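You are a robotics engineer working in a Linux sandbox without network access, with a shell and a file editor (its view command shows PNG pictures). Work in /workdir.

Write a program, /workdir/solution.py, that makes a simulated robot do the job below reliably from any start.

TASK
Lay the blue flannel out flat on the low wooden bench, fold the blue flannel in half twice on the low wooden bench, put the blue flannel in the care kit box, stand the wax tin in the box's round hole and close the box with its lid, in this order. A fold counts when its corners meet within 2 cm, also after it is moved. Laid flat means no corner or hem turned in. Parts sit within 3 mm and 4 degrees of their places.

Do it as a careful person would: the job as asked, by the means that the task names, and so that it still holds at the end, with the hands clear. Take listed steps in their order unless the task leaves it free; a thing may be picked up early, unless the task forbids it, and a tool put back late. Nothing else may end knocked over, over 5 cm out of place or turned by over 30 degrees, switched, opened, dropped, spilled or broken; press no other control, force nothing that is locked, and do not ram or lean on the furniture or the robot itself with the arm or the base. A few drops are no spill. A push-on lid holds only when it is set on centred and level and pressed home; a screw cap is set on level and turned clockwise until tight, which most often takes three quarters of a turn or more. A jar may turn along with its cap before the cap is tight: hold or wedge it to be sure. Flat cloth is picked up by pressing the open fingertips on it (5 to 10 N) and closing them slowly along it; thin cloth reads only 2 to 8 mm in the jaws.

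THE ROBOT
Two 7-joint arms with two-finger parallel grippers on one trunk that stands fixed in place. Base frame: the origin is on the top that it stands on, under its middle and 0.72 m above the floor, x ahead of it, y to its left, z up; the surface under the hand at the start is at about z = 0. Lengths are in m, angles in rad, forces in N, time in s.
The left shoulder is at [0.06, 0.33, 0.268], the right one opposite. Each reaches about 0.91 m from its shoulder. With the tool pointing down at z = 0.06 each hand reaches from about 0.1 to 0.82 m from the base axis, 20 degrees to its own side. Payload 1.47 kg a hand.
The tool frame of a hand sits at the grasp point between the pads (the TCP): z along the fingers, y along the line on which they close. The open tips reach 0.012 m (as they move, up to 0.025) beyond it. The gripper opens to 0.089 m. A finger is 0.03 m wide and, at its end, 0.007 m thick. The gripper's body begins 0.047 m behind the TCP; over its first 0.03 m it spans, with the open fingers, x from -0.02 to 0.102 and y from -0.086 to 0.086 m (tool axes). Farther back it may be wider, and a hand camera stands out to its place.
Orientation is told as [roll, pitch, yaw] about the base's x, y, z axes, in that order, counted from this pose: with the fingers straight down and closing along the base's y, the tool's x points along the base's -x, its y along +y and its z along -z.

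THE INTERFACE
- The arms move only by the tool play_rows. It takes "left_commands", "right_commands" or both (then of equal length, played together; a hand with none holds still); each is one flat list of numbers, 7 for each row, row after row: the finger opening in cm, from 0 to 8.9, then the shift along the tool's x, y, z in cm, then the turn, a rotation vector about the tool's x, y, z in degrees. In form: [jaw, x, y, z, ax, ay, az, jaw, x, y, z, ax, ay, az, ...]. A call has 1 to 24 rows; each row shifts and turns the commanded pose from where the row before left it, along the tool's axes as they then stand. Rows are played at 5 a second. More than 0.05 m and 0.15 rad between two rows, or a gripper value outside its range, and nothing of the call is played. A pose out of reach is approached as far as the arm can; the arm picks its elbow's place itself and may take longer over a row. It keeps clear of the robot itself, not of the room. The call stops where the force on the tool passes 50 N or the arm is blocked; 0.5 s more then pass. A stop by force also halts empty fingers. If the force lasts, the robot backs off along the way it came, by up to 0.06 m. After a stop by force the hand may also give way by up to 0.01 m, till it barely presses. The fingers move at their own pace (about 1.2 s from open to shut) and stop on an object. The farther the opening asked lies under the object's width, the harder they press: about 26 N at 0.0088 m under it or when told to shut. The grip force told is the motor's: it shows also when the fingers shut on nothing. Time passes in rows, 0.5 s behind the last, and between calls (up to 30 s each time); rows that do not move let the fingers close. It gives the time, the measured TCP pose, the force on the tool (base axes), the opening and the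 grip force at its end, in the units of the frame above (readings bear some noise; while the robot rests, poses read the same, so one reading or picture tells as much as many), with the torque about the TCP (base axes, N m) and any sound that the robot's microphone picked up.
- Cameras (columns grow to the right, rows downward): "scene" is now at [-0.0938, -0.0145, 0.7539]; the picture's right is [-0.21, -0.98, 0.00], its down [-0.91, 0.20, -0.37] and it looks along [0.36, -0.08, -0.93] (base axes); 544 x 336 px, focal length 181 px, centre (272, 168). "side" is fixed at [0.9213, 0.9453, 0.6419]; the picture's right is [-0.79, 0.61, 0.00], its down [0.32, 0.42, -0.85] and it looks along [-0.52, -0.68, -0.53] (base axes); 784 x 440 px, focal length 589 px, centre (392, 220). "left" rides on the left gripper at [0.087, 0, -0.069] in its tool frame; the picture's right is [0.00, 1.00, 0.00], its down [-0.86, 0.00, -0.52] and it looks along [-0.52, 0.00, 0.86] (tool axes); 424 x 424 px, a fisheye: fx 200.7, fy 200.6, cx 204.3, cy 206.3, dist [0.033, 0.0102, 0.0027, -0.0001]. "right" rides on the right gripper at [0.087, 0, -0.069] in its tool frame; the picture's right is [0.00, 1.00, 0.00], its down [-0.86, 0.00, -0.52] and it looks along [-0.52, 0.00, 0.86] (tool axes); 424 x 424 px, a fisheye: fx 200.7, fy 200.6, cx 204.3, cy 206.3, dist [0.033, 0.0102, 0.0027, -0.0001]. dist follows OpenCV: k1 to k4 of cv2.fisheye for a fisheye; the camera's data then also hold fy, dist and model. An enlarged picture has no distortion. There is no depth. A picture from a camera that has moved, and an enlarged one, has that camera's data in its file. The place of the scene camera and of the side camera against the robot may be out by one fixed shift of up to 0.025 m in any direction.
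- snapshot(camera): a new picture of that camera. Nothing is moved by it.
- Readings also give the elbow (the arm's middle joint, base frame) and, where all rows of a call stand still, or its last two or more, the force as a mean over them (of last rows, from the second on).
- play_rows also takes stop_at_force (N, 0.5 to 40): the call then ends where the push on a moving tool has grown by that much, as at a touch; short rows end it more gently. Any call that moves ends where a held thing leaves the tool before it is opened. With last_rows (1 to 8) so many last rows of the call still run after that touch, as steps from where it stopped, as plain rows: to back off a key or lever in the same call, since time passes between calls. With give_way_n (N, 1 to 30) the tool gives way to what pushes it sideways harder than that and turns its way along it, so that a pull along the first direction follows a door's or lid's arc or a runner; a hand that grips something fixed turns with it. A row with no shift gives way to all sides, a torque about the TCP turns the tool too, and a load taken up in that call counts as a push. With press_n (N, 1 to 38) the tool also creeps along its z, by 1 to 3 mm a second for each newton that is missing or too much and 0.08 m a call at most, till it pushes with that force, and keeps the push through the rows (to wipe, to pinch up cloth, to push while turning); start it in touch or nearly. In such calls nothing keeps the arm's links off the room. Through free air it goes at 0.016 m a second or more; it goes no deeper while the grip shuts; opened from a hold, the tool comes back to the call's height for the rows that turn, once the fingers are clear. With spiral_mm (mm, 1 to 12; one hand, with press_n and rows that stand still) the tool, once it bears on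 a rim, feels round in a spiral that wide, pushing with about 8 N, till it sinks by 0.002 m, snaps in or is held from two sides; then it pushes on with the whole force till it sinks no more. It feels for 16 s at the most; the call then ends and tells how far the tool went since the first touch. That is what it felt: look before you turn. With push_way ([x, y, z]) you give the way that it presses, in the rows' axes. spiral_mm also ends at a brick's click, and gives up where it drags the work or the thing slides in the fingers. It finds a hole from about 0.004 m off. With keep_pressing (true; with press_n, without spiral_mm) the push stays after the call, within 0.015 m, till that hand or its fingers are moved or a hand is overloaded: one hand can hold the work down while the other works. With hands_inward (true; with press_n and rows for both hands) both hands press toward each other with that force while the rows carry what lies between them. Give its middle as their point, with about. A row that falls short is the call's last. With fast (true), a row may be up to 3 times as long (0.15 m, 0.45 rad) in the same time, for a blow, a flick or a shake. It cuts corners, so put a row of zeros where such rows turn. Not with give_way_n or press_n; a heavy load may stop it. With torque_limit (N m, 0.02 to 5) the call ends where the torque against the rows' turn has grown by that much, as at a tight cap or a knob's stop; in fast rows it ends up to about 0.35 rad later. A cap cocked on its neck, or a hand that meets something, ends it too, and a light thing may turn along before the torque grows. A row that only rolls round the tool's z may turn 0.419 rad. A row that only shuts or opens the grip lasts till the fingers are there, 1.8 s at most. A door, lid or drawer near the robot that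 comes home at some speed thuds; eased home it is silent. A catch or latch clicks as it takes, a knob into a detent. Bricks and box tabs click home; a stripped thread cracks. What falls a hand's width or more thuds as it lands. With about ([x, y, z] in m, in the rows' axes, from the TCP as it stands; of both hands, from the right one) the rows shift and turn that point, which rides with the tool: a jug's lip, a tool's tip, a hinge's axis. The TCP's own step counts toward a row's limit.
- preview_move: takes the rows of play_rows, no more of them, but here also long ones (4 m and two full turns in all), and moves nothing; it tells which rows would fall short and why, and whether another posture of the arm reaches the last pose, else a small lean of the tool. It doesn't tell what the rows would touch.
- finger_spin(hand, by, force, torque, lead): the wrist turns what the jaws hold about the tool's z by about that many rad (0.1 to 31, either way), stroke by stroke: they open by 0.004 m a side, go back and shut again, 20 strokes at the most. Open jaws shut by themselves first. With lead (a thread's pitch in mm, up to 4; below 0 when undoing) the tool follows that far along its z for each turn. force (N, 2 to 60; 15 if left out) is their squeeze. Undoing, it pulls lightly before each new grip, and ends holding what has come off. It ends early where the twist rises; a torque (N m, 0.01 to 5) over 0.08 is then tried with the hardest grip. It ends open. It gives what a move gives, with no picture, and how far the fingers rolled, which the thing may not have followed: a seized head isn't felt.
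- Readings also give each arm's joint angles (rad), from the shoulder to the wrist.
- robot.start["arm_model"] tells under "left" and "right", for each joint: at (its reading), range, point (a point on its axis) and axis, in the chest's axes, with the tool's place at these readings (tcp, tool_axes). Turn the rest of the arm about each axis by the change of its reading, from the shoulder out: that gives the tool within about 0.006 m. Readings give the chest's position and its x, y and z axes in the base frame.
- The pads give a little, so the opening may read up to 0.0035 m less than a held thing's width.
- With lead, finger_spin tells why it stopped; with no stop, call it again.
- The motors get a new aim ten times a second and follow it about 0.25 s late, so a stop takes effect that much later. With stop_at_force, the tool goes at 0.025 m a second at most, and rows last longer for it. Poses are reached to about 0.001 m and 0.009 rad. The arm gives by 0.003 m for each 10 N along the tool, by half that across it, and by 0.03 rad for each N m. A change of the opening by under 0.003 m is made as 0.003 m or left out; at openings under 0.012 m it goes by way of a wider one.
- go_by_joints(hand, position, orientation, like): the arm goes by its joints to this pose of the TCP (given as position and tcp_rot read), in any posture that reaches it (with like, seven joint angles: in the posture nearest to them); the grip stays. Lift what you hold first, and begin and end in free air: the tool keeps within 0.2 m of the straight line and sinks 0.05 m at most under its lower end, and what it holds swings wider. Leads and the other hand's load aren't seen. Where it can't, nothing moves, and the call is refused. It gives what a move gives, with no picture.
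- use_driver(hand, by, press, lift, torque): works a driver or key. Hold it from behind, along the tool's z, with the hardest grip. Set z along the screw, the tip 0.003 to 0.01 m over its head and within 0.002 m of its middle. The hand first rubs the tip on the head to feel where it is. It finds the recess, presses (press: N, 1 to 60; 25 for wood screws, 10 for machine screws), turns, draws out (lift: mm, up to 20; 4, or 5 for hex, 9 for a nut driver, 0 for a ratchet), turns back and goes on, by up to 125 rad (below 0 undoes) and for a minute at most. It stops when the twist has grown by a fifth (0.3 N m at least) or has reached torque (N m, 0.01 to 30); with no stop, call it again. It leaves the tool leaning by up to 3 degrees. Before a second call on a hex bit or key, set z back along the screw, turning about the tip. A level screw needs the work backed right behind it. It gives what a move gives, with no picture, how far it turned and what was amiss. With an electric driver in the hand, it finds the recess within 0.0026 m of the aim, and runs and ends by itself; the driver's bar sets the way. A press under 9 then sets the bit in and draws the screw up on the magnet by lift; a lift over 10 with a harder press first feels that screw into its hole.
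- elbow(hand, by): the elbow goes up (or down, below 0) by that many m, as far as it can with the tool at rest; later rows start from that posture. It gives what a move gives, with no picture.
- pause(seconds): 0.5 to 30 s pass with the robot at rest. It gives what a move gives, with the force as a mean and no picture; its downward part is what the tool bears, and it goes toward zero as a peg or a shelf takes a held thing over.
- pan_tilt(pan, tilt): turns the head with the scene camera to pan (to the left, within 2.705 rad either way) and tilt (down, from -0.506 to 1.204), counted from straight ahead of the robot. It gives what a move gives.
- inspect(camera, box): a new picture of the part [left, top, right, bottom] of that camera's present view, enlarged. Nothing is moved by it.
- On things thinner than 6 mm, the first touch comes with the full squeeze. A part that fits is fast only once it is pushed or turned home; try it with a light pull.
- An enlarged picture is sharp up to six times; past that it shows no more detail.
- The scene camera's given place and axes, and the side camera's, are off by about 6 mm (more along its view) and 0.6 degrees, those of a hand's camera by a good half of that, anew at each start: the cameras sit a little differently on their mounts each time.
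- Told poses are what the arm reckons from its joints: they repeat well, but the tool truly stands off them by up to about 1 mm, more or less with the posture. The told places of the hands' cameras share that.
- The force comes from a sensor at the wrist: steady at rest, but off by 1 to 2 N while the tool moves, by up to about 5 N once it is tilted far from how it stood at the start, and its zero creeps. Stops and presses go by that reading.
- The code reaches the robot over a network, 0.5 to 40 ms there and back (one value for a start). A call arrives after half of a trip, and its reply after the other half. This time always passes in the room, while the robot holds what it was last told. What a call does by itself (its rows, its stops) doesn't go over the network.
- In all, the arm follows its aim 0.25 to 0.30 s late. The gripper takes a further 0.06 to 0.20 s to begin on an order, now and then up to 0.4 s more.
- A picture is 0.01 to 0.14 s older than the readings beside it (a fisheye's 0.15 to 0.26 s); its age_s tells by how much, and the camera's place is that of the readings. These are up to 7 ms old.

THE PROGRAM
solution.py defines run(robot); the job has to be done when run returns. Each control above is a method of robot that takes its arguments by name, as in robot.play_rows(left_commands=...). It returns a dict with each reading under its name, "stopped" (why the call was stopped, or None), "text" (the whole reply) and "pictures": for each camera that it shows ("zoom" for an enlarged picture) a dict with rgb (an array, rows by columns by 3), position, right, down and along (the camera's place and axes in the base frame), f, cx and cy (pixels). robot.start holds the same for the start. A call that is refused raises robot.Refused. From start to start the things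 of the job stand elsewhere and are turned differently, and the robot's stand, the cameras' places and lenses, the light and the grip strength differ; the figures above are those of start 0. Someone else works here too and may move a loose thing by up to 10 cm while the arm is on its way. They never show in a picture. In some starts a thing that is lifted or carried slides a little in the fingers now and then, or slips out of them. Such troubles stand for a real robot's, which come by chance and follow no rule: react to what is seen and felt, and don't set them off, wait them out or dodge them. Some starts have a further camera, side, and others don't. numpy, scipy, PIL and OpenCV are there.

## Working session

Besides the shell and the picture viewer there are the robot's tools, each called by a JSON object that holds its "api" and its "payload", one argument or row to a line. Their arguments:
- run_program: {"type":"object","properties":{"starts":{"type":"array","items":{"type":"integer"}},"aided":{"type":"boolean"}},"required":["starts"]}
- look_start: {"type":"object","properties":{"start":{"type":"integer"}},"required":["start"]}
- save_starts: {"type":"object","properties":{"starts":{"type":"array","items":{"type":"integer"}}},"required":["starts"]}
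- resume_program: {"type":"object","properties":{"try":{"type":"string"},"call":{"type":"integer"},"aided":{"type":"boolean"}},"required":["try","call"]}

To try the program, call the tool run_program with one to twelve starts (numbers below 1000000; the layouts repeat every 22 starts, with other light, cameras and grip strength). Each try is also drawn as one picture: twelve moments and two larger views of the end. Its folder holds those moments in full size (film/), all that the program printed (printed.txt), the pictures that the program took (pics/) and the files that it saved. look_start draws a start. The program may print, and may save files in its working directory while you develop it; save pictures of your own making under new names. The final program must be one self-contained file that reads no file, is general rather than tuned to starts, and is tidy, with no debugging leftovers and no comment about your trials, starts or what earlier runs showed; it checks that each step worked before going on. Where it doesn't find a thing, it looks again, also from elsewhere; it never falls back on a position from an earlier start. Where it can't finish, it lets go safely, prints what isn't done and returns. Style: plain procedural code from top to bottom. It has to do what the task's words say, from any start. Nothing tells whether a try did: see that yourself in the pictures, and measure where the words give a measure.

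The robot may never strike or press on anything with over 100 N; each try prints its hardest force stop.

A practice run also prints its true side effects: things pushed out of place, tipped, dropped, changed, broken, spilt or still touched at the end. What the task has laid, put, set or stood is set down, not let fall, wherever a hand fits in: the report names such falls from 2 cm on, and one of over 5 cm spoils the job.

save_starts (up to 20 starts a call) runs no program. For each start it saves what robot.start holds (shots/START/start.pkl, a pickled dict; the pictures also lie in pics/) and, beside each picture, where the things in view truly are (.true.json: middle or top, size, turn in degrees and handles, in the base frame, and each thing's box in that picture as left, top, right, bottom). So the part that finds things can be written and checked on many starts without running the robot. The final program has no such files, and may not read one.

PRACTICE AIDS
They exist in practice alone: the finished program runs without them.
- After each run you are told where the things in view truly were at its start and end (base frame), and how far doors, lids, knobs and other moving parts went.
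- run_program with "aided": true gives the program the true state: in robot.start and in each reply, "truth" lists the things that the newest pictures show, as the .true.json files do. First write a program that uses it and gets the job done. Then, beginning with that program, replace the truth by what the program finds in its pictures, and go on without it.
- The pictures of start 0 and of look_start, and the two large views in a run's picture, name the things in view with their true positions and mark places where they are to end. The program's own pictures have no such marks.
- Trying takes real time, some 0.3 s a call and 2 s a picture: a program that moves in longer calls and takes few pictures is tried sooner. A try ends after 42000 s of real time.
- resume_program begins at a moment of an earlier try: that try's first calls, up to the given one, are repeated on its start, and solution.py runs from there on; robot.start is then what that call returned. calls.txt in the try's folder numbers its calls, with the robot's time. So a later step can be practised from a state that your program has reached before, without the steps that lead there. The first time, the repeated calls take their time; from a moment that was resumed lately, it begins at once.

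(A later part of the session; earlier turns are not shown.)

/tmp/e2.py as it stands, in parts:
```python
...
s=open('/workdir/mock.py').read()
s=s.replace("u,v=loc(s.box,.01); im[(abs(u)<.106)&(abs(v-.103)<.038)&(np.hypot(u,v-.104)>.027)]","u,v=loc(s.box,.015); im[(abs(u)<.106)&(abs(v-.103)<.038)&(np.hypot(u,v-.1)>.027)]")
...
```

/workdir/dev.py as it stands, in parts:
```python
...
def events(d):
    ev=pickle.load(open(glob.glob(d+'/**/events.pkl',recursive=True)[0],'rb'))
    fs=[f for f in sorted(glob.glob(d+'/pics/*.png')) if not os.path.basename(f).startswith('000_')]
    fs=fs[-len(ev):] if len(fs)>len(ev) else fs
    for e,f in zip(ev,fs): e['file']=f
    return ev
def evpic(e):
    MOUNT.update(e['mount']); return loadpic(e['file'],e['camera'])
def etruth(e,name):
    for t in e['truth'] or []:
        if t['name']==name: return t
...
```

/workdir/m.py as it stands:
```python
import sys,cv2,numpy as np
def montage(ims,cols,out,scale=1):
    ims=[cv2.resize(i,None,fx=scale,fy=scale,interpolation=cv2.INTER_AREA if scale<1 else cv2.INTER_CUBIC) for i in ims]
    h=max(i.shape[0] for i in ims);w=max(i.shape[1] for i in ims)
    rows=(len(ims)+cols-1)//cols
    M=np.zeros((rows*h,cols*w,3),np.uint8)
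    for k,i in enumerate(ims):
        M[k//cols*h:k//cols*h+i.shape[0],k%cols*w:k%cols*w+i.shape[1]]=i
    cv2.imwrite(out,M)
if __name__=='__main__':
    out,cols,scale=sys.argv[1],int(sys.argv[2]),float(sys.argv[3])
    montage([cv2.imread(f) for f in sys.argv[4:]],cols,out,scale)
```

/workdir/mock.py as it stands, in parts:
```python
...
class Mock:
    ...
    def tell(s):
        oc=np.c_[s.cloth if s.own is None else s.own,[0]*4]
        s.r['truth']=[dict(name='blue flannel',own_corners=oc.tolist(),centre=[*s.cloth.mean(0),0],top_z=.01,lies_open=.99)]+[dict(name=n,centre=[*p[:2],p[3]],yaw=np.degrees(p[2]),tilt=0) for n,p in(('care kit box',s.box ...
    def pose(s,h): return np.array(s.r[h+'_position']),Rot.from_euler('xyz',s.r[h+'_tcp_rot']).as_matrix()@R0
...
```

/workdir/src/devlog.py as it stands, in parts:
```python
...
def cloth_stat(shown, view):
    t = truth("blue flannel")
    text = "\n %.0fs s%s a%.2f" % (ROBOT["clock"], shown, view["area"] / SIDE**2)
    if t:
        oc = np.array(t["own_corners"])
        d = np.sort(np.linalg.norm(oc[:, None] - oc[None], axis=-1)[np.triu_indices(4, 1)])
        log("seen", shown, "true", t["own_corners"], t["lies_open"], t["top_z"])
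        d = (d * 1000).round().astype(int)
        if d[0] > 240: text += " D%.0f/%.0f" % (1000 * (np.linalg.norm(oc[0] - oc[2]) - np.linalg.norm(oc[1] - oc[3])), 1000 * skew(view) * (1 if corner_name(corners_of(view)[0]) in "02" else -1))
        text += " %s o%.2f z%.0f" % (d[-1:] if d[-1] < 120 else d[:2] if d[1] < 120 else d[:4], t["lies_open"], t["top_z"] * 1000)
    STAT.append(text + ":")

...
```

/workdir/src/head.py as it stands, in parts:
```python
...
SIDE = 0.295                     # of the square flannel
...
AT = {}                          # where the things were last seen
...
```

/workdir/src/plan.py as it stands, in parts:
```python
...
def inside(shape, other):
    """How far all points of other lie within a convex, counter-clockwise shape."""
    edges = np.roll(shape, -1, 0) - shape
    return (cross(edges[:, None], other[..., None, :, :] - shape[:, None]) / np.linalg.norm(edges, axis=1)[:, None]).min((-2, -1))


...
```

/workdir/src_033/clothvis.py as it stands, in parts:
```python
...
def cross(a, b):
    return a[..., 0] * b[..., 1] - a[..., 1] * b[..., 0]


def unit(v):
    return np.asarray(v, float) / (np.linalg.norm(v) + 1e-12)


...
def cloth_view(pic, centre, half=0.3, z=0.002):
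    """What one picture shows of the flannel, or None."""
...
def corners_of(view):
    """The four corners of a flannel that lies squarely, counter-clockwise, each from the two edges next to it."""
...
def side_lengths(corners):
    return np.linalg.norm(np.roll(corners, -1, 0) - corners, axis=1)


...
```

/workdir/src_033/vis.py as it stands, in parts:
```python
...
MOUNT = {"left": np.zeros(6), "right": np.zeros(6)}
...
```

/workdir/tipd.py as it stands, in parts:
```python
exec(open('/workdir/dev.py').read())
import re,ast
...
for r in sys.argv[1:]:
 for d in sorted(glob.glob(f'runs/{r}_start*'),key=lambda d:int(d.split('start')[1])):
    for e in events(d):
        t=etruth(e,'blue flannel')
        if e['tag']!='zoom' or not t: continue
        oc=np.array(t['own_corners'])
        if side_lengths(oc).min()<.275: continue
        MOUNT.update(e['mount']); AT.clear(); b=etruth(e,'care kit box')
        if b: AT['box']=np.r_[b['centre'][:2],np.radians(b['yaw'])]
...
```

```bash
cd /workdir && cat > tipe.py <<'EOF'
exec(open('/workdir/dev.py').read())
def tips(view,band,ext):
    line=view['outline']
    rough = cv2.boxPoints(cv2.minAreaRect((line * 1000).astype(np.float32))).astype(float) / 1000
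    if cross(rough[1] - rough[0], rough[2] - rough[1]) < 0: rough = rough[::-1]
    out=[]
    for k in range(4):
        way=unit(unit(rough[k]-rough[k-1])+unit(rough[k]-rough[(k+1)%4])); far=line@way
        m=line[far>far.max()-band].mean(0); out.append(m+way*(far.max()+ext-m@way))
    return np.array(out)
res={}
for r in sys.argv[1:]:
 for d in sorted(glob.glob(f'runs/{r}_start*'),key=lambda d:int(d.split('start')[1])):
    for e in events(d):
        t=etruth(e,'blue flannel')
        if e['tag']!='zoom' or not t: continue
        oc=np.array(t['own_corners']); sl=np.sort(side_lengths(oc))
        strip=sl[1]<.05 and sl[2]>.27
        if sl[0]<.24 and not strip: continue
        MOUNT.update(e['mount']); AT.clear(); b=etruth(e,'care kit box')
        if b: AT['box']=np.r_[b['centre'][:2],np.radians(b['yaw'])]
        v=cloth_view(evpic(e),oc[:,:2].mean(0))
        if not v: continue
        c=tips(v,.002,.0013); s=np.sort(side_lengths(c))*1000
        rect=np.sort(cv2.minAreaRect((v["outline"] * 1000).astype(np.float32))[1])
        if strip:
            a=unit(oc[side_lengths(oc).argmax()]-oc[(side_lengths(oc).argmax()+1)%4])[:2]
            mids=[(q+np.roll(q,-1,0))/2 for q in (c,corners_of(v))]; m=oc[:,:2].mean(0)
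            print(d[5:].replace('start',''),'%3.0f STRIP'%e['clock'],(sl*1000).round(),'seen',s.round(),'rect',rect.round(),'a%.3f'%(v['area']/SIDE**2),'mid err',[round(1000*(q[np.linalg.norm(q-m,axis=1).argmin()]-m)@a,1) for q in mids])
        else:
            print(d[5:].replace('start',''),'%3.0f'%e['clock'],(sl*1000).round(),'seen',s.round(),'a%.3f'%(v['area']/SIDE**2),'poly %.3f'%(v['area']/cv2.contourArea(c.astype(np.float32))),'o%.2f z%.0f'%(t['lies_open'],t['top_z']*1000),'in %.1f'%(1000*inside(c,v['outline']))) if r=='037' else 0
            if sl[0]>.284:
              for name,q in (('tips',c),('tips4',tips(v,.004,.0013)),('lines',corners_of(v))):
                q=q[[np.linalg.norm(q-o[:2],axis=1).argmin() for o in oc]]; er=q-oc[:,:2]; er=(er+np.roll(er,-1,0))/2
                res.setdefault(name,[]).extend(1000*er[k]@unit(q[k]-q[(k+1)%4]) for k in range(4))
for k,v in res.items(): print(k,np.std(v),np.abs(v).max())
EOF
python3 tipe.py 033 037 | cut -c1-150
```

```text
033_0 205 STRIP [  8.  46. 277. 295.] seen [140. 149. 303. 304.] rect [152. 307.] a0.521 mid err [np.float64(0.9), np.float64(1.9)]
033_1 224 STRIP [  9.  12. 292. 297.] seen [148. 149. 301. 304.] rect [152. 305.] a0.517 mid err [np.float64(3.1), np.float64(2.5)]
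033_2 189 STRIP [  5.  11. 297. 298.] seen [148. 150. 302. 302.] rect [152. 305.] a0.519 mid err [np.float64(-0.5), np.float64(-1.0)]
033_3 247 STRIP [ 10.  12. 290. 298.] seen [150. 152. 298. 306.] rect [154. 307.] a0.521 mid err [np.float64(1.1), np.float64(0.7)]
033_4 172 STRIP [  6.   8. 297. 299.] seen [149. 149. 301. 304.] rect [152. 306.] a0.523 mid err [np.float64(0.6), np.float64(0.8)]
033_4 294 STRIP [  3.   9. 290. 297.] seen [147. 148. 270. 299.] rect [164. 301.] a0.492 mid err [np.float64(2.0), np.float64(1.9)]
033_5 171 STRIP [  6.  13. 292. 298.] seen [147. 148. 297. 305.] rect [151. 305.] a0.512 mid err [np.float64(1.1), np.float64(0.7)]
033_5 292 STRIP [  5.  10. 276. 291.] seen [147. 147. 267. 288.] rect [156. 290.] a0.474 mid err [np.float64(1.9), np.float64(0.2)]
033_6 218 STRIP [  8.   9. 293. 294.] seen [148. 149. 301. 302.] rect [150. 303.] a0.512 mid err [np.float64(-0.5), np.float64(-0.6)]
033_7 184 STRIP [  7.   9. 293. 295.] seen [147. 150. 302. 305.] rect [152. 306.] a0.528 mid err [np.float64(2.2), np.float64(2.2)]
033_7 314 STRIP [  6.  15. 273. 283.] seen [146. 147. 258. 288.] rect [156. 289.] a0.473 mid err [np.float64(1.2), np.float64(1.4)]
033_9 173 STRIP [  7.  10. 292. 294.] seen [148. 149. 298. 301.] rect [151. 301.] a0.514 mid err [np.float64(1.1), np.float64(-0.2)]
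033_9 275 STRIP [  3.   9. 270. 278.] seen [147. 147. 276. 278.] rect [152. 282.] a0.479 mid err [np.float64(1.1), np.float64(1.6)]
037_0  92 [265. 280. 289. 294.] seen [267. 281. 295. 296.] a0.951 poly 1.025 o0.93 z18 in -5.8
037_0 113 [289. 290. 291. 296.] seen [289. 292. 295. 298.] a1.004 poly 1.016 o0.99 z10 in -4.7
037_0 133 [288. 290. 296. 297.] seen [289. 291. 296. 298.] a1.005 poly 1.017 o0.99 z6 in -5.7
037_0 178 STRIP [  6.   8. 297. 297.] seen [146. 149. 302. 302.] rect [152. 304.] a0.518 mid err [np.float64(-0.4), np.float64(-1.4)]
037_0 254 STRIP [  6.   8. 290. 295.] seen [145. 149. 288. 298.] rect [156. 298.] a0.504 mid err [np.float64(2.2), np.float64(2.6)]
037_0 325 [279. 281. 294. 294.] seen [278. 284. 296. 307.] a0.975 poly 1.002 o0.98 z16 in -5.2
037_1  90 [279. 281. 288. 293.] seen [279. 283. 289. 305.] a0.971 poly 1.015 o0.95 z15 in -5.0
037_1 111 [281. 293. 295. 297.] seen [286. 296. 297. 303.] a1.005 poly 1.002 o0.97 z15 in -2.3
037_1 130 [292. 294. 296. 297.] seen [294. 294. 296. 301.] a1.011 poly 1.002 o0.99 z7 in -2.2
037_1 150 [296. 297. 297. 298.] seen [295. 297. 298. 301.] a1.023 poly 1.005 o0.98 z7 in -2.1
037_1 191 STRIP [  3.   4. 298. 298.] seen [149. 151. 301. 302.] rect [153. 304.] a0.523 mid err [np.float64(-0.3), np.float64(-0.8)]
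037_1 273 STRIP [  2.   6. 288. 292.] seen [149. 149. 286. 294.] rect [155. 297.] a0.501 mid err [np.float64(2.0), np.float64(3.0)]
037_1 332 STRIP [  4.  13. 285. 295.] seen [141. 147. 298. 304.] rect [150. 306.] a0.506 mid err [np.float64(0.6), np.float64(-0.7)]
037_3  97 [252. 254. 264. 293.] seen [261. 262. 265. 292.] a0.845 poly 1.014 o0.82 z30 in -18.6
037_3 119 [265. 279. 287. 294.] seen [274. 289. 289. 295.] a0.951 poly 1.006 o0.92 z30 in -11.1
037_3 139 [282. 286. 288. 292.] seen [288. 292. 294. 299.] a0.999 poly 1.011 o0.97 z19 in -7.1
037_3 164 [286. 286. 291. 295.] seen [289. 296. 296. 301.] a1.017 poly 1.016 o0.98 z18 in -9.0
037_3 215 [265. 282. 285. 292.] seen [269. 293. 294. 294.] a0.967 poly 1.022 o0.94 z16 in -7.7
037_3 234 [287. 288. 288. 291.] seen [290. 291. 297. 298.] a0.997 poly 1.004 o0.97 z18 in -9.7
037_3 258 [286. 289. 291. 294.] seen [288. 293. 297. 300.] a1.010 poly 1.012 o0.98 z17 in -11.0
037_3 284 [286. 289. 290. 294.] seen [289. 294. 297. 300.] a1.009 poly 1.010 o0.98 z17 in -9.7
037_4  87 [268. 285. 288. 292.] seen [276. 287. 288. 306.] a0.976 poly 1.017 o0.97 z18 in -8.1
037_4 109 [280. 292. 292. 297.] seen [279. 290. 296. 301.] a0.998 poly 1.024 o0.99 z12 in -9.5
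037_4 128 [290. 292. 292. 294.] seen [287. 291. 296. 299.] a1.006 poly 1.020 o1.00 z11 in -7.5
037_4 168 STRIP [  3.   4. 293. 294.] seen [144. 148. 300. 301.] rect [152. 304.] a0.519 mid err [np.float64(-2.0), np.float64(-2.5)]
037_5 101 [270. 282. 286. 289.] seen [276. 285. 286. 291.] a0.956 poly 1.033 o0.95 z16 in -13.8
037_5 121 [280. 289. 292. 296.] seen [281. 292. 294. 297.] a0.990 poly 1.019 o0.99 z17 in -6.8
037_5 140 [289. 291. 291. 299.] seen [290. 291. 292. 298.] a0.996 poly 1.012 o0.99 z12 in -6.6
037_5 163 [287. 291. 292. 295.] seen [286. 292. 294. 295.] a0.980 poly 1.002 o0.98 z12 in -4.1
037_5 182 [293. 293. 294. 298.] seen [292. 295. 296. 297.] a1.000 poly 1.000 o1.00 z8 in -3.9
037_5 221 STRIP [  4.   7. 296. 299.] seen [148. 148. 300. 300.] rect [151. 302.] a0.514 mid err [np.float64(0.8), np.float64(-0.6)]
037_6 103 [278. 288. 289. 293.] seen [279. 287. 292. 295.] a0.963 poly 1.011 o0.97 z22 in -3.8
037_6 121 [284. 288. 294. 294.] seen [285. 285. 292. 299.] a0.980 poly 1.013 o0.97 z12 in -7.7
037_6 140 [286. 292. 293. 293.] seen [287. 290. 293. 295.] a0.985 poly 1.012 o0.98 z7 in -6.7
037_6 159 [289. 291. 291. 292.] seen [289. 290. 292. 292.] a0.974 poly 1.003 o0.98 z7 in -3.8
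037_6 176 [290. 291. 293. 295.] seen [291. 291. 292. 295.] a0.980 poly 1.001 o0.97 z7 in -2.9
037_6 196 [291. 291. 293. 293.] seen [289. 292. 292. 296.] a0.985 poly 1.004 o0.97 z8 in -4.6
037_6 216 [289. 291. 293. 296.] seen [290. 292. 294. 295.] a0.987 poly 1.001 o0.99 z7 in -3.7
037_6 280 [285. 286. 294. 295.] seen [283. 283. 296. 301.] a0.982 poly 1.013 o0.98 z10 in -6.9
037_6 300 [285. 291. 294. 297.] seen [285. 289. 297. 298.] a0.994 poly 1.012 o0.98 z8 in -5.1
037_6 320 [285. 296. 296. 298.] seen [284. 293. 297. 298.] a0.997 poly 1.010 o0.99 z7 in -5.0
037_7  99 [241. 289. 291. 291.] seen [244. 289. 292. 302.] a0.916 poly 1.013 o0.90 z28 in -4.9
037_7 123 [289. 289. 292. 292.] seen [288. 291. 293. 300.] a0.995 poly 1.009 o0.98 z10 in -6.1
037_7 141 [290. 291. 293. 298.] seen [291. 292. 293. 301.] a1.003 poly 1.010 o0.99 z7 in -5.9
037_7 161 [288. 290. 294. 298.] seen [289. 291. 294. 299.] a0.992 poly 1.004 o0.98 z7 in -3.6
037_7 179 [291. 295. 295. 296.] seen [292. 297. 298. 299.] a1.011 poly 1.001 o1.00 z9 in -2.1
037_7 220 STRIP [  3.   7. 296. 299.] seen [149. 149. 303. 303.] rect [153. 305.] a0.526 mid err [np.float64(0.3), np.float64(-1.2)]
037_8 122 [281. 291. 291. 292.] seen [290. 292. 293. 293.] a0.995 poly 1.017 o0.98 z13 in -6.2
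037_8 141 [281. 288. 291. 295.] seen [288. 290. 293. 294.] a0.990 poly 1.016 o0.98 z13 in -6.0
037_8 161 [282. 290. 291. 294.] seen [291. 291. 294. 294.] a0.998 poly 1.015 o0.99 z13 in -4.6
037_8 204 STRIP [  7.  24. 283. 297.] seen [147. 148. 298. 301.] rect [151. 301.] a0.511 mid err [np.float64(3.5), np.float64(3.7)]
037_8 286 STRIP [  5.  25. 278. 295.] seen [146. 148. 278. 296.] rect [158. 297.] a0.494 mid err [np.float64(4.7), np.float64(4.9)]
037_10 161 [274. 275. 290. 293.] seen [275. 277. 290. 306.] a0.956 poly 1.010 o0.94 z15 in -6.3
037_10 182 [279. 291. 292. 294.] seen [277. 289. 290. 299.] a0.976 poly 1.018 o0.98 z14 in -4.4
037_10 209 [286. 291. 294. 296.] seen [286. 291. 293. 295.] a0.984 poly 1.010 o0.98 z8 in -3.5
037_10 229 [291. 294. 294. 296.] seen [287. 292. 293. 297.] a0.992 poly 1.011 o0.98 z10 in -3.7
037_10 249 [293. 293. 295. 295.] seen [291. 291. 294. 295.] a0.993 poly 1.010 o0.99 z6 in -3.4
037_10 268 [293. 293. 293. 296.] seen [290. 291. 293. 297.] a0.998 poly 1.014 o1.00 z7 in -4.1
037_10 309 STRIP [  4.   6. 295. 297.] seen [145. 148. 301. 301.] rect [152. 302.] a0.513 mid err [np.float64(0.6), np.float64(0.7)]
037_11  86 [269. 285. 289. 293.] seen [272. 286. 289. 292.] a0.948 poly 1.019 o0.94 z21 in -3.6
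037_11 104 [282. 291. 293. 295.] seen [283. 289. 294. 295.] a0.987 poly 1.019 o0.99 z10 in -5.5
037_11 125 [286. 291. 292. 293.] seen [286. 292. 292. 293.] a0.986 poly 1.015 o0.99 z9 in -4.8
037_11 146 [289. 290. 291. 293.] seen [288. 289. 292. 298.] a0.983 poly 1.007 o0.98 z11 in -4.0
037_11 170 [290. 292. 293. 293.] seen [289. 290. 292. 297.] a0.990 poly 1.009 o0.99 z9 in -3.4
037_11 210 STRIP [  5.  11. 293. 294.] seen [145. 148. 297. 303.] rect [150. 303.] a0.510 mid err [np.float64(1.3), np.float64(3.0)]
tips 1.678285675270009 5.625846251653817
tips4 1.734759874210045 5.448331062145444
lines 2.351940364359391 6.584845805405857
```

```bash
cd /workdir; ls; wc -l src/*.py; cat build.py; cat ed.py
```

```text
build.py
cfeat.py
cfit.py
corners028.pkl
cornerset.py
cpair.py
cs.py
curl.py
cview.py
dev.py
ed.py
f2err.py
flatf.py
folderr.py
foldf.py
geo.py
gripv.py
heapv.py
inhand.py
lab.sh
lay.py
lidh.py
m.py
mkresume.py
mock.py
ov.py
pairf.py
phase.py
pics
raw.py
runs
second.py
seq.py
shear.py
shots
solution.py
src
src_027
src_028
src_029
src_032
src_033
st.sh
start0
strokez.py
t_fold.py
tinf.py
tipd.py
tipe.py
tipf.py
tipg.py
tools_ov.py
tops.py
v
zoomg.py
    90 src/base.py
   520 src/clothact.py
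   189 src/clothvis.py
    99 src/devlog.py
    45 src/e1.py
    30 src/e2.py
   108 src/e3.py
    20 src/e4.py
   155 src/e5.py
    92 src/e6.py
    25 src/e7.py
   130 src/find.py
    24 src/head.py
    28 src/l1.py
    44 src/l2.py
    34 src/l3.py
    86 src/l4.py
    73 src/l5.py
   310 src/motion.py
   149 src/plan.py
   213 src/rigid.py
   165 src/rigidact.py
    10 src/state.py
   125 src/vis.py
  2764 total
import sys,pickle,ast
main=sys.argv[1]; starts=[int(a) for a in sys.argv[2:]]
import os
parts=['head','devlog','vis','clothvis','motion','rigid','plan','find','clothact','rigidact']+(['state'] if main[0]=='l' else [])+[main]
s='\n'.join(open(f'/workdir/src/{p}.py').read() for p in parts)
s=s.replace('XORDER',str([pickle.load(open(f'/workdir/shots/{i}/start.pkl','rb'))['left_position'] for i in starts]))
s=s.replace('XVAR',os.environ.get('VAR','{}'))
ast.parse(s); open('/workdir/solution.py','w').write(s)
def sub(path, old, new, count=1):
    path='/workdir/src/'+path+'.py'; s=open(path).read()
    assert old in s, (path, old[:60])
    open(path,'w').write(s.replace(old,new,count))
def cut(path, start, end, new):
    path='/workdir/src/'+path+'.py'; s=open(path).read(); a=s.index(start); b=s.index(end,a) if end else len(s)
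    open(path,'w').write(s[:a]+new+s[b:])
```

```bash
cd /workdir; cat src/head.py src/devlog.py src/vis.py src/clothvis.py
```

```text
from itertools import combinations, permutations, product

import cv2
import numpy as np
from scipy.ndimage import gaussian_filter1d, map_coordinates, maximum_filter1d
from scipy.optimize import least_squares
from scipy.spatial.transform import Rotation as Rot

HALF_PX = 0.5
HANDS = ("left", "right")
SHOULDER = {"left": np.array([0.06, 0.33]), "right": np.array([0.06, -0.33])}
FINGERS_DOWN = np.diag([-1.0, 1.0, -1.0])
TIP = 0.025                      # the shut fingertips lie this far beyond the TCP
OPEN = 0.089
SIDE = 0.295                     # of the square flannel
ABSENT = 9.0                     # the height, in a plan, of a hand that is not there yet

ROBOT = {}                       # the robot and its newest readings
JAW = {"left": OPEN, "right": OPEN}
AT = {}                          # where the things were last seen


class Trouble(Exception):
    """A step that could not be finished."""

import pickle, time, traceback
np.set_printoptions(precision=4, suppress=True, linewidth=200)
EVENTS = []
TAG = [""]
SIDECAM = {}
T0 = time.time()

def log(*a):
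    with open("log.txt", "a") as f:
        print(f"[{ROBOT.get('clock', 0):6.1f} {time.time() - T0:5.0f}]", *a, file=f)

def note_picture(pic):
    EVENTS.append({"tag": TAG[0], "camera": pic["camera"], "position": pic["position"], "cx": pic["cx"], "clock": ROBOT["clock"], "truth": ROBOT.get("truth"),
                   "mount": {k: v.copy() for k, v in MOUNT.items()}, "pose": {h: measured(h) for h in HANDS}})
    pickle.dump(EVENTS, open("events.pkl", "wb"))

def truth(name):
    for e in [ROBOT] + EVENTS[::-1] + [ROBOT["robot"].start]:
        for t in e.get("truth") or []:
            if t["name"] == name:
                return t

def show(tag, *hands):
    for h in hands or HANDS:
        log(tag, h, measured(h), "F", ROBOT[h + "_wrist_force"], "w", ROBOT[h + "_grip_width"], ROBOT[h + "_grasp_force"], "q", ROBOT[h + "_joint angles"])

def spy(tag, point, size=0.2):
    start = SIDECAM or ROBOT["robot"].start["pictures"]
    if "side" not in start:
        return
    TAG[0] = tag
    pic = start["side"]
    u, v = project(pic, point)
    r = size * pic["f"] / np.linalg.norm(point - pic["position"])
    box = np.clip([u - r, v - r * 0.56, u + r, v + r * 0.56], 0, [784, 440, 784, 440])
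    if box[2] - box[0] > 20 and box[3] - box[1] > 10:
        picture("side", box)
    t = truth("blue flannel")
    log(tag, "true", t["own_corners"], t["top_z"], t["lies_open"])

STAT = []
V = {}

def check(name, place, share):
    t = truth({"box": "care kit box", "lid": "maple box lid", "tin": "red wax tin"}[name])
    if t:
        log("check", name, TAG[0], "share %.2f" % share, "err mm", ((place[:2] - t["centre"][:2]) * 1000).round(1), "deg", np.degrees(wrap(place[2] - np.radians(t["yaw"]), np.pi)).round(1) * (name != "tin"),
            "z", place[3].round(4), place[4:], "true", t["centre"], t["tilt"])

def cloth_stat(shown, view):
    t = truth("blue flannel")
    text = "\n %.0fs s%s a%.2f" % (ROBOT["clock"], shown, view["area"] / SIDE**2)
    if t:
        oc = np.array(t["own_corners"])
        d = np.sort(np.linalg.norm(oc[:, None] - oc[None], axis=-1)[np.triu_indices(4, 1)])
        log("seen", shown, "true", t["own_corners"], t["lies_open"], t["top_z"])
        d = (d * 1000).round().astype(int)
        if d[0] > 240: text += " D%.0f/%.0f" % (1000 * (np.linalg.norm(oc[0] - oc[2]) - np.linalg.norm(oc[1] - oc[3])), 1000 * skew(view) * (1 if corner_name(corners_of(view)[0]) in "02" else -1))
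        text += " %s o%.2f z%.0f" % (d[-1:] if d[-1] < 120 else d[:2] if d[1] < 120 else d[:4], t["lies_open"], t["top_z"] * 1000)
    STAT.append(text + ":")

def note_bite(hands):
    for hand in hands:
        show("bite", hand)
    STAT.append("/".join("%s%.1f" % (hand[0], width(hand) * 1000) for hand in hands))

def corner_name(point):
    t = truth("blue flannel")
    if not t:
        return "?"
    d = np.linalg.norm(np.array(t["own_corners"])[:, :2] - point, axis=1)
    return str(d.argmin()) if d.min() < 0.012 else "x"

def note_corners(corners):
    log("corners", [(corner_name(c["point"]), c["point"], round(c["doubt"], 1)) for c in corners])

def note_pair(corners, first, held):
    STAT.append("pair(%s)" % " ".join(h[0] + corner_name(corners[h]["point"]) + "*" * (h == first) for h in HANDS) + "drag%.0f" % (1000 * np.linalg.norm(held[:2] - corners[first]["grip"][:2])))

def note_trouble(trouble):
    log(traceback.format_exc())
    STAT.append("!! " + str(trouble).replace("the commanded pose", "|").split("|")[0][:90])

def note_call(name):
    if name not in ("snapshot", "inspect"):
        with open("moves.txt", "a") as f:
            print("%.1f" % ROBOT["clock"], name, *[x for h in HANDS for x in (h[0], measured(h)[:4].round(3), np.round(ROBOT[h + "_joint angles"], 2), ROBOT[h + "_grip_width"], ROBOT[h + "_grasp_force"])], file=f)

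def note_gather(grips, hem_hand=None):
    TAG[0] = "gathered"
    for hand in HANDS:
        show("gathered", hand); log("torque", ROBOT[hand + "_torque"])
    picture(hem_hand or "left", (130, 200, 290, 360))
    t = truth("blue flannel")
    if t:
        a, b = grips["left"][:2], grips["right"][:2]
        oc = np.array(t["own_corners"])
        STAT.append("sym" + ",".join("%.0f" % (1000 * v) for v in cross(unit(a - b), oc[:, :2] - a)))

# ---------------------------------------------------------------- cameras

MOUNT = {"left": np.zeros(6), "right": np.zeros(6)}


def frame(pic, mount=None):
    """Place and axes (columns: right, down, along) of a picture's camera, with the mount's error taken out."""
    axes = np.stack([pic["right"], pic["down"], pic["along"]], 1)
    if mount is None:
        mount = MOUNT.get(pic.get("camera"), np.zeros(6))
    return pic["position"] + axes @ mount[:3], axes @ Rot.from_rotvec(mount[3:]).as_matrix()


def bend(pic, t):
    k = pic["dist"]
    return t * (1 + k[0] * t**2 + k[1] * t**4 + k[2] * t**6 + k[3] * t**8)


def project(pic, points, mount=None):
    eye, axes = frame(pic, mount)
    d = (np.asarray(points, float) - eye) @ axes
    if pic.get("model") == "fisheye":
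        r = np.hypot(d[..., 0], d[..., 1]) + 1e-12
        scale = bend(pic, np.arctan2(r, d[..., 2])) / r
    else:
        scale = 1 / np.maximum(d[..., 2], 1e-6)
    return d[..., :2] * scale[..., None] * [pic["f"], pic.get("fy", pic["f"])] + [pic["cx"] - HALF_PX, pic["cy"] - HALF_PX]


def rays(pic, pixels, mount=None):
    eye, axes = frame(pic, mount)
    xy = (np.asarray(pixels, float) - [pic["cx"] - HALF_PX, pic["cy"] - HALF_PX]) / [pic["f"], pic.get("fy", pic["f"])]
    if pic.get("model") == "fisheye":
        r = np.linalg.norm(xy, axis=-1, keepdims=True) + 1e-12
        grid = np.linspace(0, 1.5, 600)
        xy = xy / r * np.tan(np.interp(r, bend(pic, grid), grid))
    d = np.concatenate([xy, np.ones_like(xy[..., :1])], -1) @ axes.T
    return eye, d / np.linalg.norm(d, axis=-1, keepdims=True)


def on_plane(pic, pixels, z, mount=None):
    eye, d = rays(pic, pixels, mount)
    return eye + d * ((z - eye[2]) / d[..., 2:])


def clear_view(pic, pixels):
    """Which pixels show the room, and not the gripper or the lens's rim."""
    u, v = pixels[..., 0], pixels[..., 1]
    h, w = pic["rgb"].shape[:2]
    ok = (u >= 1) & (v >= 1) & (u <= w - 2) & (v <= h - 2)
    if pic.get("model") == "fisheye":
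        ok &= (np.hypot(u - pic["cx"], v - pic["cy"]) < 212) & (v < pic["cy"] + 22)
    return ok


def top_view(pic, centre, half, z, cell=0.001):
    """The picture laid on the plane at height z: image (rows along x, columns along y), valid mask, cell centres."""
    steps = (np.arange(int(round(2 * half / cell))) + 0.5) * cell - half
    x, y = np.meshgrid(centre[0] + steps, centre[1] + steps, indexing="ij")
    points = np.stack([x, y, np.full_like(x, z)], -1)
    uv = project(pic, points).astype(np.float32)
    image = cv2.remap(np.ascontiguousarray(pic["rgb"], np.float32), uv[..., 0], uv[..., 1], cv2.INTER_CUBIC)
    return np.clip(image, 0, 255), clear_view(pic, uv), points


def peak_offset(a, b, c):
    return 0.5 * (a - c) / min(a - 2 * b + c, -1e-9)


def long_edges(fine, valid):
    """Where a band-passed view shows the outlines of things, as against the small marks of the bench."""
    strong = ((np.abs(fine) > 0.07) & valid).astype(np.uint8)
    _, labels, stats, _ = cv2.connectedComponentsWithStats(strong)
    long = np.maximum(stats[:, cv2.CC_STAT_WIDTH], stats[:, cv2.CC_STAT_HEIGHT]) > 35
    long[0] = False
    return long[labels]


def calibrate(camera, pics, centre):
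    """Finds how a camera really sits on its hand, from the bench's marks as several pictures show them."""
    size, reach = 11, 15
    matches = []
    views = []
    for pic in pics:
        image, valid, points = top_view(pic, centre, 0.32, 0.0)
        grey = np.log(image.mean(2) + 8)
        fine = cv2.GaussianBlur(grey, (0, 0), 1.3) - cv2.GaussianBlur(grey, (0, 0), 6)
        valid &= np.linalg.norm(points[..., :2] - pic["position"][:2], axis=-1) < 1.3 * pic["position"][2]
        valid &= (image[..., 0] > image[..., 2]) & ~long_edges(fine, valid)
        views.append((fine, cv2.erode(valid.astype(np.uint8), np.ones((2 * size + 5,) * 2), borderValue=0)))
    for a, b in combinations(range(len(pics)), 2):
        both = views[a][1] & views[b][1] & (camera in (pics[a]["camera"], pics[b]["camera"]))
        both[:size + reach] = both[-size - reach:] = both[:, :size + reach] = both[:, -size - reach:] = 0
        spots = cv2.goodFeaturesToTrack(views[a][0], 120, 0.001, 14, mask=both, blockSize=9)
        for j, i in ([] if spots is None else spots[:, 0].astype(int)):
            patch = views[a][0][i - size:i + size + 1, j - size:j + size + 1]
            wide = size + reach
            score = cv2.matchTemplate(views[b][0][i - wide:i + wide + 1, j - wide:j + wide + 1], patch, cv2.TM_CCOEFF_NORMED)
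            m, n = np.unravel_index(score.argmax(), score.shape)
            rivals = score[np.hypot(*(np.indices(score.shape) - [[[m]], [[n]]])) > 4.5].max()
            if score[m, n] < max(0.7, rivals + 0.15) or not (0 < m < 2 * reach and 0 < n < 2 * reach):
                continue
            shift = [m - reach + peak_offset(*score[m - 1:m + 2, n]), n - reach + peak_offset(*score[m, n - 1:n + 2]), 0]
            matches.append((a, b, project(pics[a], points[i, j]), project(pics[b], points[i, j] + 0.001 * np.array(shift))))
    if len(matches) < 20:
        return False
    index = np.array([m[:2] for m in matches])
    pixels = np.array([m[2:] for m in matches])

    def misfit(mount):
        seen = np.zeros((len(matches), 2, 2))
        for k, pic in enumerate(pics):
            seen[index == k] = on_plane(pic, pixels[index == k], 0.0, mount if pic["camera"] == camera else None)[:, :2]
        return np.r_[(seen[:, 0] - seen[:, 1]).ravel() * 1000, mount[:3] * 100, mount[3:] * 60]

    mount = np.zeros(6)
    for scale in (3.0, 1.0, 0.4):
        mount = least_squares(misfit, mount, loss="cauchy", f_scale=scale, x_scale=0.003).x
    agree = np.linalg.norm(misfit(mount)[:-6].reshape(-1, 2), axis=1) < 1.0
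    log("calibration", len(matches), agree.sum(), np.median(np.abs(misfit(mount)[:-6])), mount * 1000)
    if agree.sum() < 15:
        return False
    MOUNT[camera] = mount
    return True

# ---------------------------------------------------------------- seeing the flannel

def tints(image):
    """Logarithms of green to red and of blue to green: colour, whatever the brightness."""
    image = cv2.GaussianBlur(image, (0, 0), 0.8) + 3
    return np.log(image[..., 1] / image[..., 0]), np.log(image[..., 2] / image[..., 1])


def cloth_mask(image, valid, least_blue):
    """The flannel in a top view: the bluish patch that holds the most plain blue."""
    green, blue = tints(image)
    core = valid & (blue > 0.03) & (green + blue > 0.15) & (image[..., 2] > 25)
    loose = (valid & (blue > least_blue) & (green + blue > -0.12)).astype(np.uint8)
    count, labels = cv2.connectedComponents(cv2.morphologyEx(loose, cv2.MORPH_OPEN, np.ones((2, 2))) & loose, connectivity=4)
    votes = np.bincount(labels[core], minlength=count)
    votes[0] = 0
    if votes.max() < 300:
        return np.zeros_like(loose)
    mask = cv2.dilate((labels == votes.argmax()).astype(np.uint8), np.ones((3, 3))) & loose
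    outlines = cv2.findContours(mask, cv2.RETR_EXTERNAL, cv2.CHAIN_APPROX_NONE)[0]
    return cv2.drawContours(np.zeros_like(mask), [max(outlines, key=cv2.contourArea)], -1, 1, cv2.FILLED)


def outline_of(mask, points):
    """The outline of a mask in the base frame, counter-clockwise, a point every millimetre."""
    cells = max(cv2.findContours(mask, cv2.RETR_EXTERNAL, cv2.CHAIN_APPROX_NONE)[0], key=len)[:, 0]
    line = gaussian_filter1d(points[cells[:, 1], cells[:, 0], :2], 1.0, axis=0, mode="wrap")
    if cross(line, np.roll(line, -1, 0)).sum() < 0:
        line = line[::-1]
    line = np.vstack([line, line[:1]])
    run = np.r_[0, np.cumsum(np.linalg.norm(np.diff(line, axis=0), axis=1))]
    at = np.arange(0, run[-1], 0.001)
    return np.stack([np.interp(at, run, line[:, 0]), np.interp(at, run, line[:, 1])], 1)


def cross(a, b):
    return a[..., 0] * b[..., 1] - a[..., 1] * b[..., 0]


def unit(v):
    return np.asarray(v, float) / (np.linalg.norm(v) + 1e-12)


def fit_line(points):
    """Middle, direction (from the first point to the last) and scatter of a run of points."""
    middle = points.mean(0)
    _, spread, axes = np.linalg.svd(points - middle, full_matrices=False)
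    return middle, axes[0] * np.sign(axes[0] @ (points[-1] - points[0])), spread[1] / np.sqrt(len(points))


def meet(p, d, q, e):
    return p + d * cross(q - p, e) / (cross(d, e) + 1e-12)


def cloth_view(pic, centre, half=0.3, z=0.002):
    """What one picture shows of the flannel, or None."""
    image, valid, points = top_view(pic, centre, half, z)
    least_blue = -0.13
    if "box" in AT:
        least_blue = np.where(point_gaps(points[..., :2], footprint("box")) < 0.004, 0.06, least_blue)
    mask = cloth_mask(image, valid, least_blue)
    if mask.sum() < 3000:
        return None
    outline = outline_of(mask, points)
    cells = np.round((outline - points[0, 0, :2]) / 0.001).astype(int).clip(0, len(mask) - 1)
    rim = cv2.erode(valid.astype(np.uint8), np.ones((7, 7)), borderValue=0)[cells[:, 0], cells[:, 1]] == 0
    return {"pic": pic, "eye": frame(pic)[0], "mask": mask, "points": points, "outline": outline, "rim": rim,
            "whole": not rim.any(), "area": mask.sum() * 1e-6, "centre": points[mask > 0][:, :2].mean(0)}


def straight_run(line, k, way):
    """The outline as it leaves its point k one way: a place on it, its direction, and for how many millimetres it is straight."""
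    middle, direction, _ = fit_line(line[(k + way * np.arange(3, 17)) % len(line)])
    for length in range(20, 64, 4):
        longer = fit_line(line[(k + way * np.arange(3, length + 1)) % len(line)])
        if longer[2] > 0.0006 + 4e-6 * length:
            return middle, direction, length - 4
        if length <= 32:
            middle, direction, _ = longer
    return middle, direction, 60


def tips_of(view):
    """The pointed places of the outline, each with the two hems that leave it, counter-clockwise first."""
    line = view["outline"]
    back, ahead = line - np.roll(line, 9, 0), np.roll(line, -9, 0) - line
    turn = np.arctan2(cross(back, ahead), (back * ahead).sum(1))
    tips = []
    for k in np.flatnonzero((turn > 0.65) & (turn == maximum_filter1d(turn, 17, mode="wrap")) & ~view["rim"]):
        (p, d, run_d), (q, e, run_e) = straight_run(line, k, 1), straight_run(line, k, -1)
        point, angle = meet(p, d, q, e), np.degrees(np.arccos(np.clip(d @ e, -1, 1)))
        blunt = np.linalg.norm(point - line[k])
        doubt = max(angle - 95, 0) / 25 + 600 * min(blunt, 0.01) - min(run_d, run_e) / 60
        tips.append({"point": point if blunt < 0.008 else line[k], "hems": np.array([d, e]), "runs": (run_d, run_e), "doubt": doubt, "eye": view["eye"]})
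    return tips


def crossing(eyes, points):
    """Where the rays from these eyes through these points of the bench meet, and by how much they miss each other."""
    ways = np.c_[points, np.full(len(points), 0.002)] - eyes
    ways /= np.linalg.norm(ways, axis=1)[:, None]
    across = np.eye(3) - ways[:, :, None] * ways[:, None]
    point = np.linalg.solve(across.sum(0) + np.diag([0, 0, 1e-4]), np.einsum("kij,kj->i", across, eyes))
    return point, np.linalg.norm(np.einsum("kij,kj->ki", across, point - eyes), axis=1).max()


def likely_corners(views):
    """The tips that several views show, the least doubtful first: a true corner lies on the bench, square and with straight
    hems, and the end of a fold doesn't."""
    groups = []
    for tip in sorted((tip for view in views for tip in tips_of(view)), key=lambda tip: tip["doubt"]):
        for group in groups:
            if (np.linalg.norm(group[0]["point"] - tip["point"]) < 0.014 and unit(group[0]["hems"].sum(0)) @ unit(tip["hems"].sum(0)) > 0.7
                    and not any(np.allclose(known["eye"], tip["eye"]) for known in group)):
                group.append(tip)
                break
        else:
            groups.append([tip])
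    corners = []
    for group in (group for group in groups if len(group) > 1):
        every = {key: np.array([tip[key] for tip in group]) for key in group[0]}
        point, miss = crossing(every["eye"], every["point"])
        doubt = np.median(every["doubt"]) + 250 * np.clip(point[2], 0.002, 0.014) + 500 * miss + len(views) - len(group) - 1
        corners.append({"point": point[:2], "hems": np.array([unit(hem) for hem in np.median(every["hems"], 0)]),
                        "runs": np.median(every["runs"], 0), "doubt": doubt})
    return sorted(corners, key=lambda corner: corner["doubt"])


def neighbours(corners, outline):
    """Pairs of corners that one hem may join, the likeliest first; each corner's side tells which of its hems that is."""
    line = gaussian_filter1d(outline, 4.0, axis=0, mode="wrap")
    at = [np.linalg.norm(line - corner["point"], axis=1).argmin() for corner in corners]
    pairs = []
    for (a, start), (b, end) in permutations(zip(corners, at), 2):
        count, chord = (end - start) % len(line), b["point"] - a["point"]
        path = np.vstack([a["point"], np.roll(line, -start, 0)[:count + 1], b["point"]])
        length, apart = np.linalg.norm(np.diff(path, axis=0), axis=1).sum(), np.linalg.norm(chord)
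        straight = ramp(apart, 0.22, 0.27) * ramp(np.abs(cross(unit(chord), path - a["point"])).max(), 0.035, 0.015)
        passed = sum(max(3.5 - corner["doubt"], 0) for corner, k in zip(corners, at) if 15 < (k - start) % len(line) < count - 15)
        misfit = max(length - 0.305, 0) * 60 + max(0.22 - length, 0) * 30 + max(apart - 0.3, 0) * 200
        pairs.append((a["doubt"] + b["doubt"] + misfit + passed - 3 * straight, dict(a, side=0), dict(b, side=1)))
    return sorted(pairs, key=lambda pair: pair[0])


def corners_of(view):
    """The four corners of a flannel that lies squarely, counter-clockwise, each from the two edges next to it."""
    line = view["outline"]
    rough = cv2.boxPoints(cv2.minAreaRect((line * 1000).astype(np.float32))).astype(float) / 1000
    if cross(rough[1] - rough[0], rough[2] - rough[1]) < 0:
        rough = rough[::-1]
    corners = []
    for k in range(4):
        ways = [unit(rough[(k + 1) % 4] - rough[k]), unit(rough[k - 1] - rough[k])]
        edges = []
        for way, inward in (ways, ways[::-1]):
            along, inside = (line - rough[k]) @ way, (line - rough[k]) @ inward
            near = (along > 0.018) & (along < 0.07) & (inside < np.minimum(0.8 * along, 0.035))
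            edges.append(fit_line(line[near])[:2] if near.sum() > 15 else (rough[k], way))
        point = meet(*edges[0], *edges[1])
        corners.append(point if np.linalg.norm(point - rough[k]) < 0.05 else rough[k])
    return np.array(corners)


def side_lengths(corners):
    return np.linalg.norm(np.roll(corners, -1, 0) - corners, axis=1)


def squarely(view):
    """Whether the outline has four corners and not much besides."""
    corners = corners_of(view)
    gaps = np.linalg.norm(view["outline"][:, None] - corners, axis=-1).min(0)
    return gaps.max() < 0.012 and inside(corners, view["outline"]) > -0.032


def folds_shown(view, lenient=False):
    """How many neat folds the outline tells of: 0 where the flannel lies flat, None where it is neither flat nor neatly folded."""
    corners = corners_of(view)
    sides, share = np.sort(side_lengths(corners)), view["area"] / SIDE**2
    short, long = np.sort(cv2.minAreaRect((view["outline"] * 1000).astype(np.float32))[1]) / 1000
    gap = np.linalg.norm(view["outline"][:, None] - corners, axis=-1).min(0).max()
    log("shape", "share %.3f" % share, sides, "rect %.3f %.3f gap %.4f" % (short, long, gap))
    if share > 0.975 - 0.01 * lenient and sides[0] > 0.285 - 0.005 * lenient and gap < 0.006:
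        return 0
    if 0.47 < share and short < 0.159 and 0.288 < sides[2] and long < 0.312 and gap < 0.01:
        return 1
    if 0.235 < share and long < 0.166 and gap < 0.012:
        return 2
    return None
```

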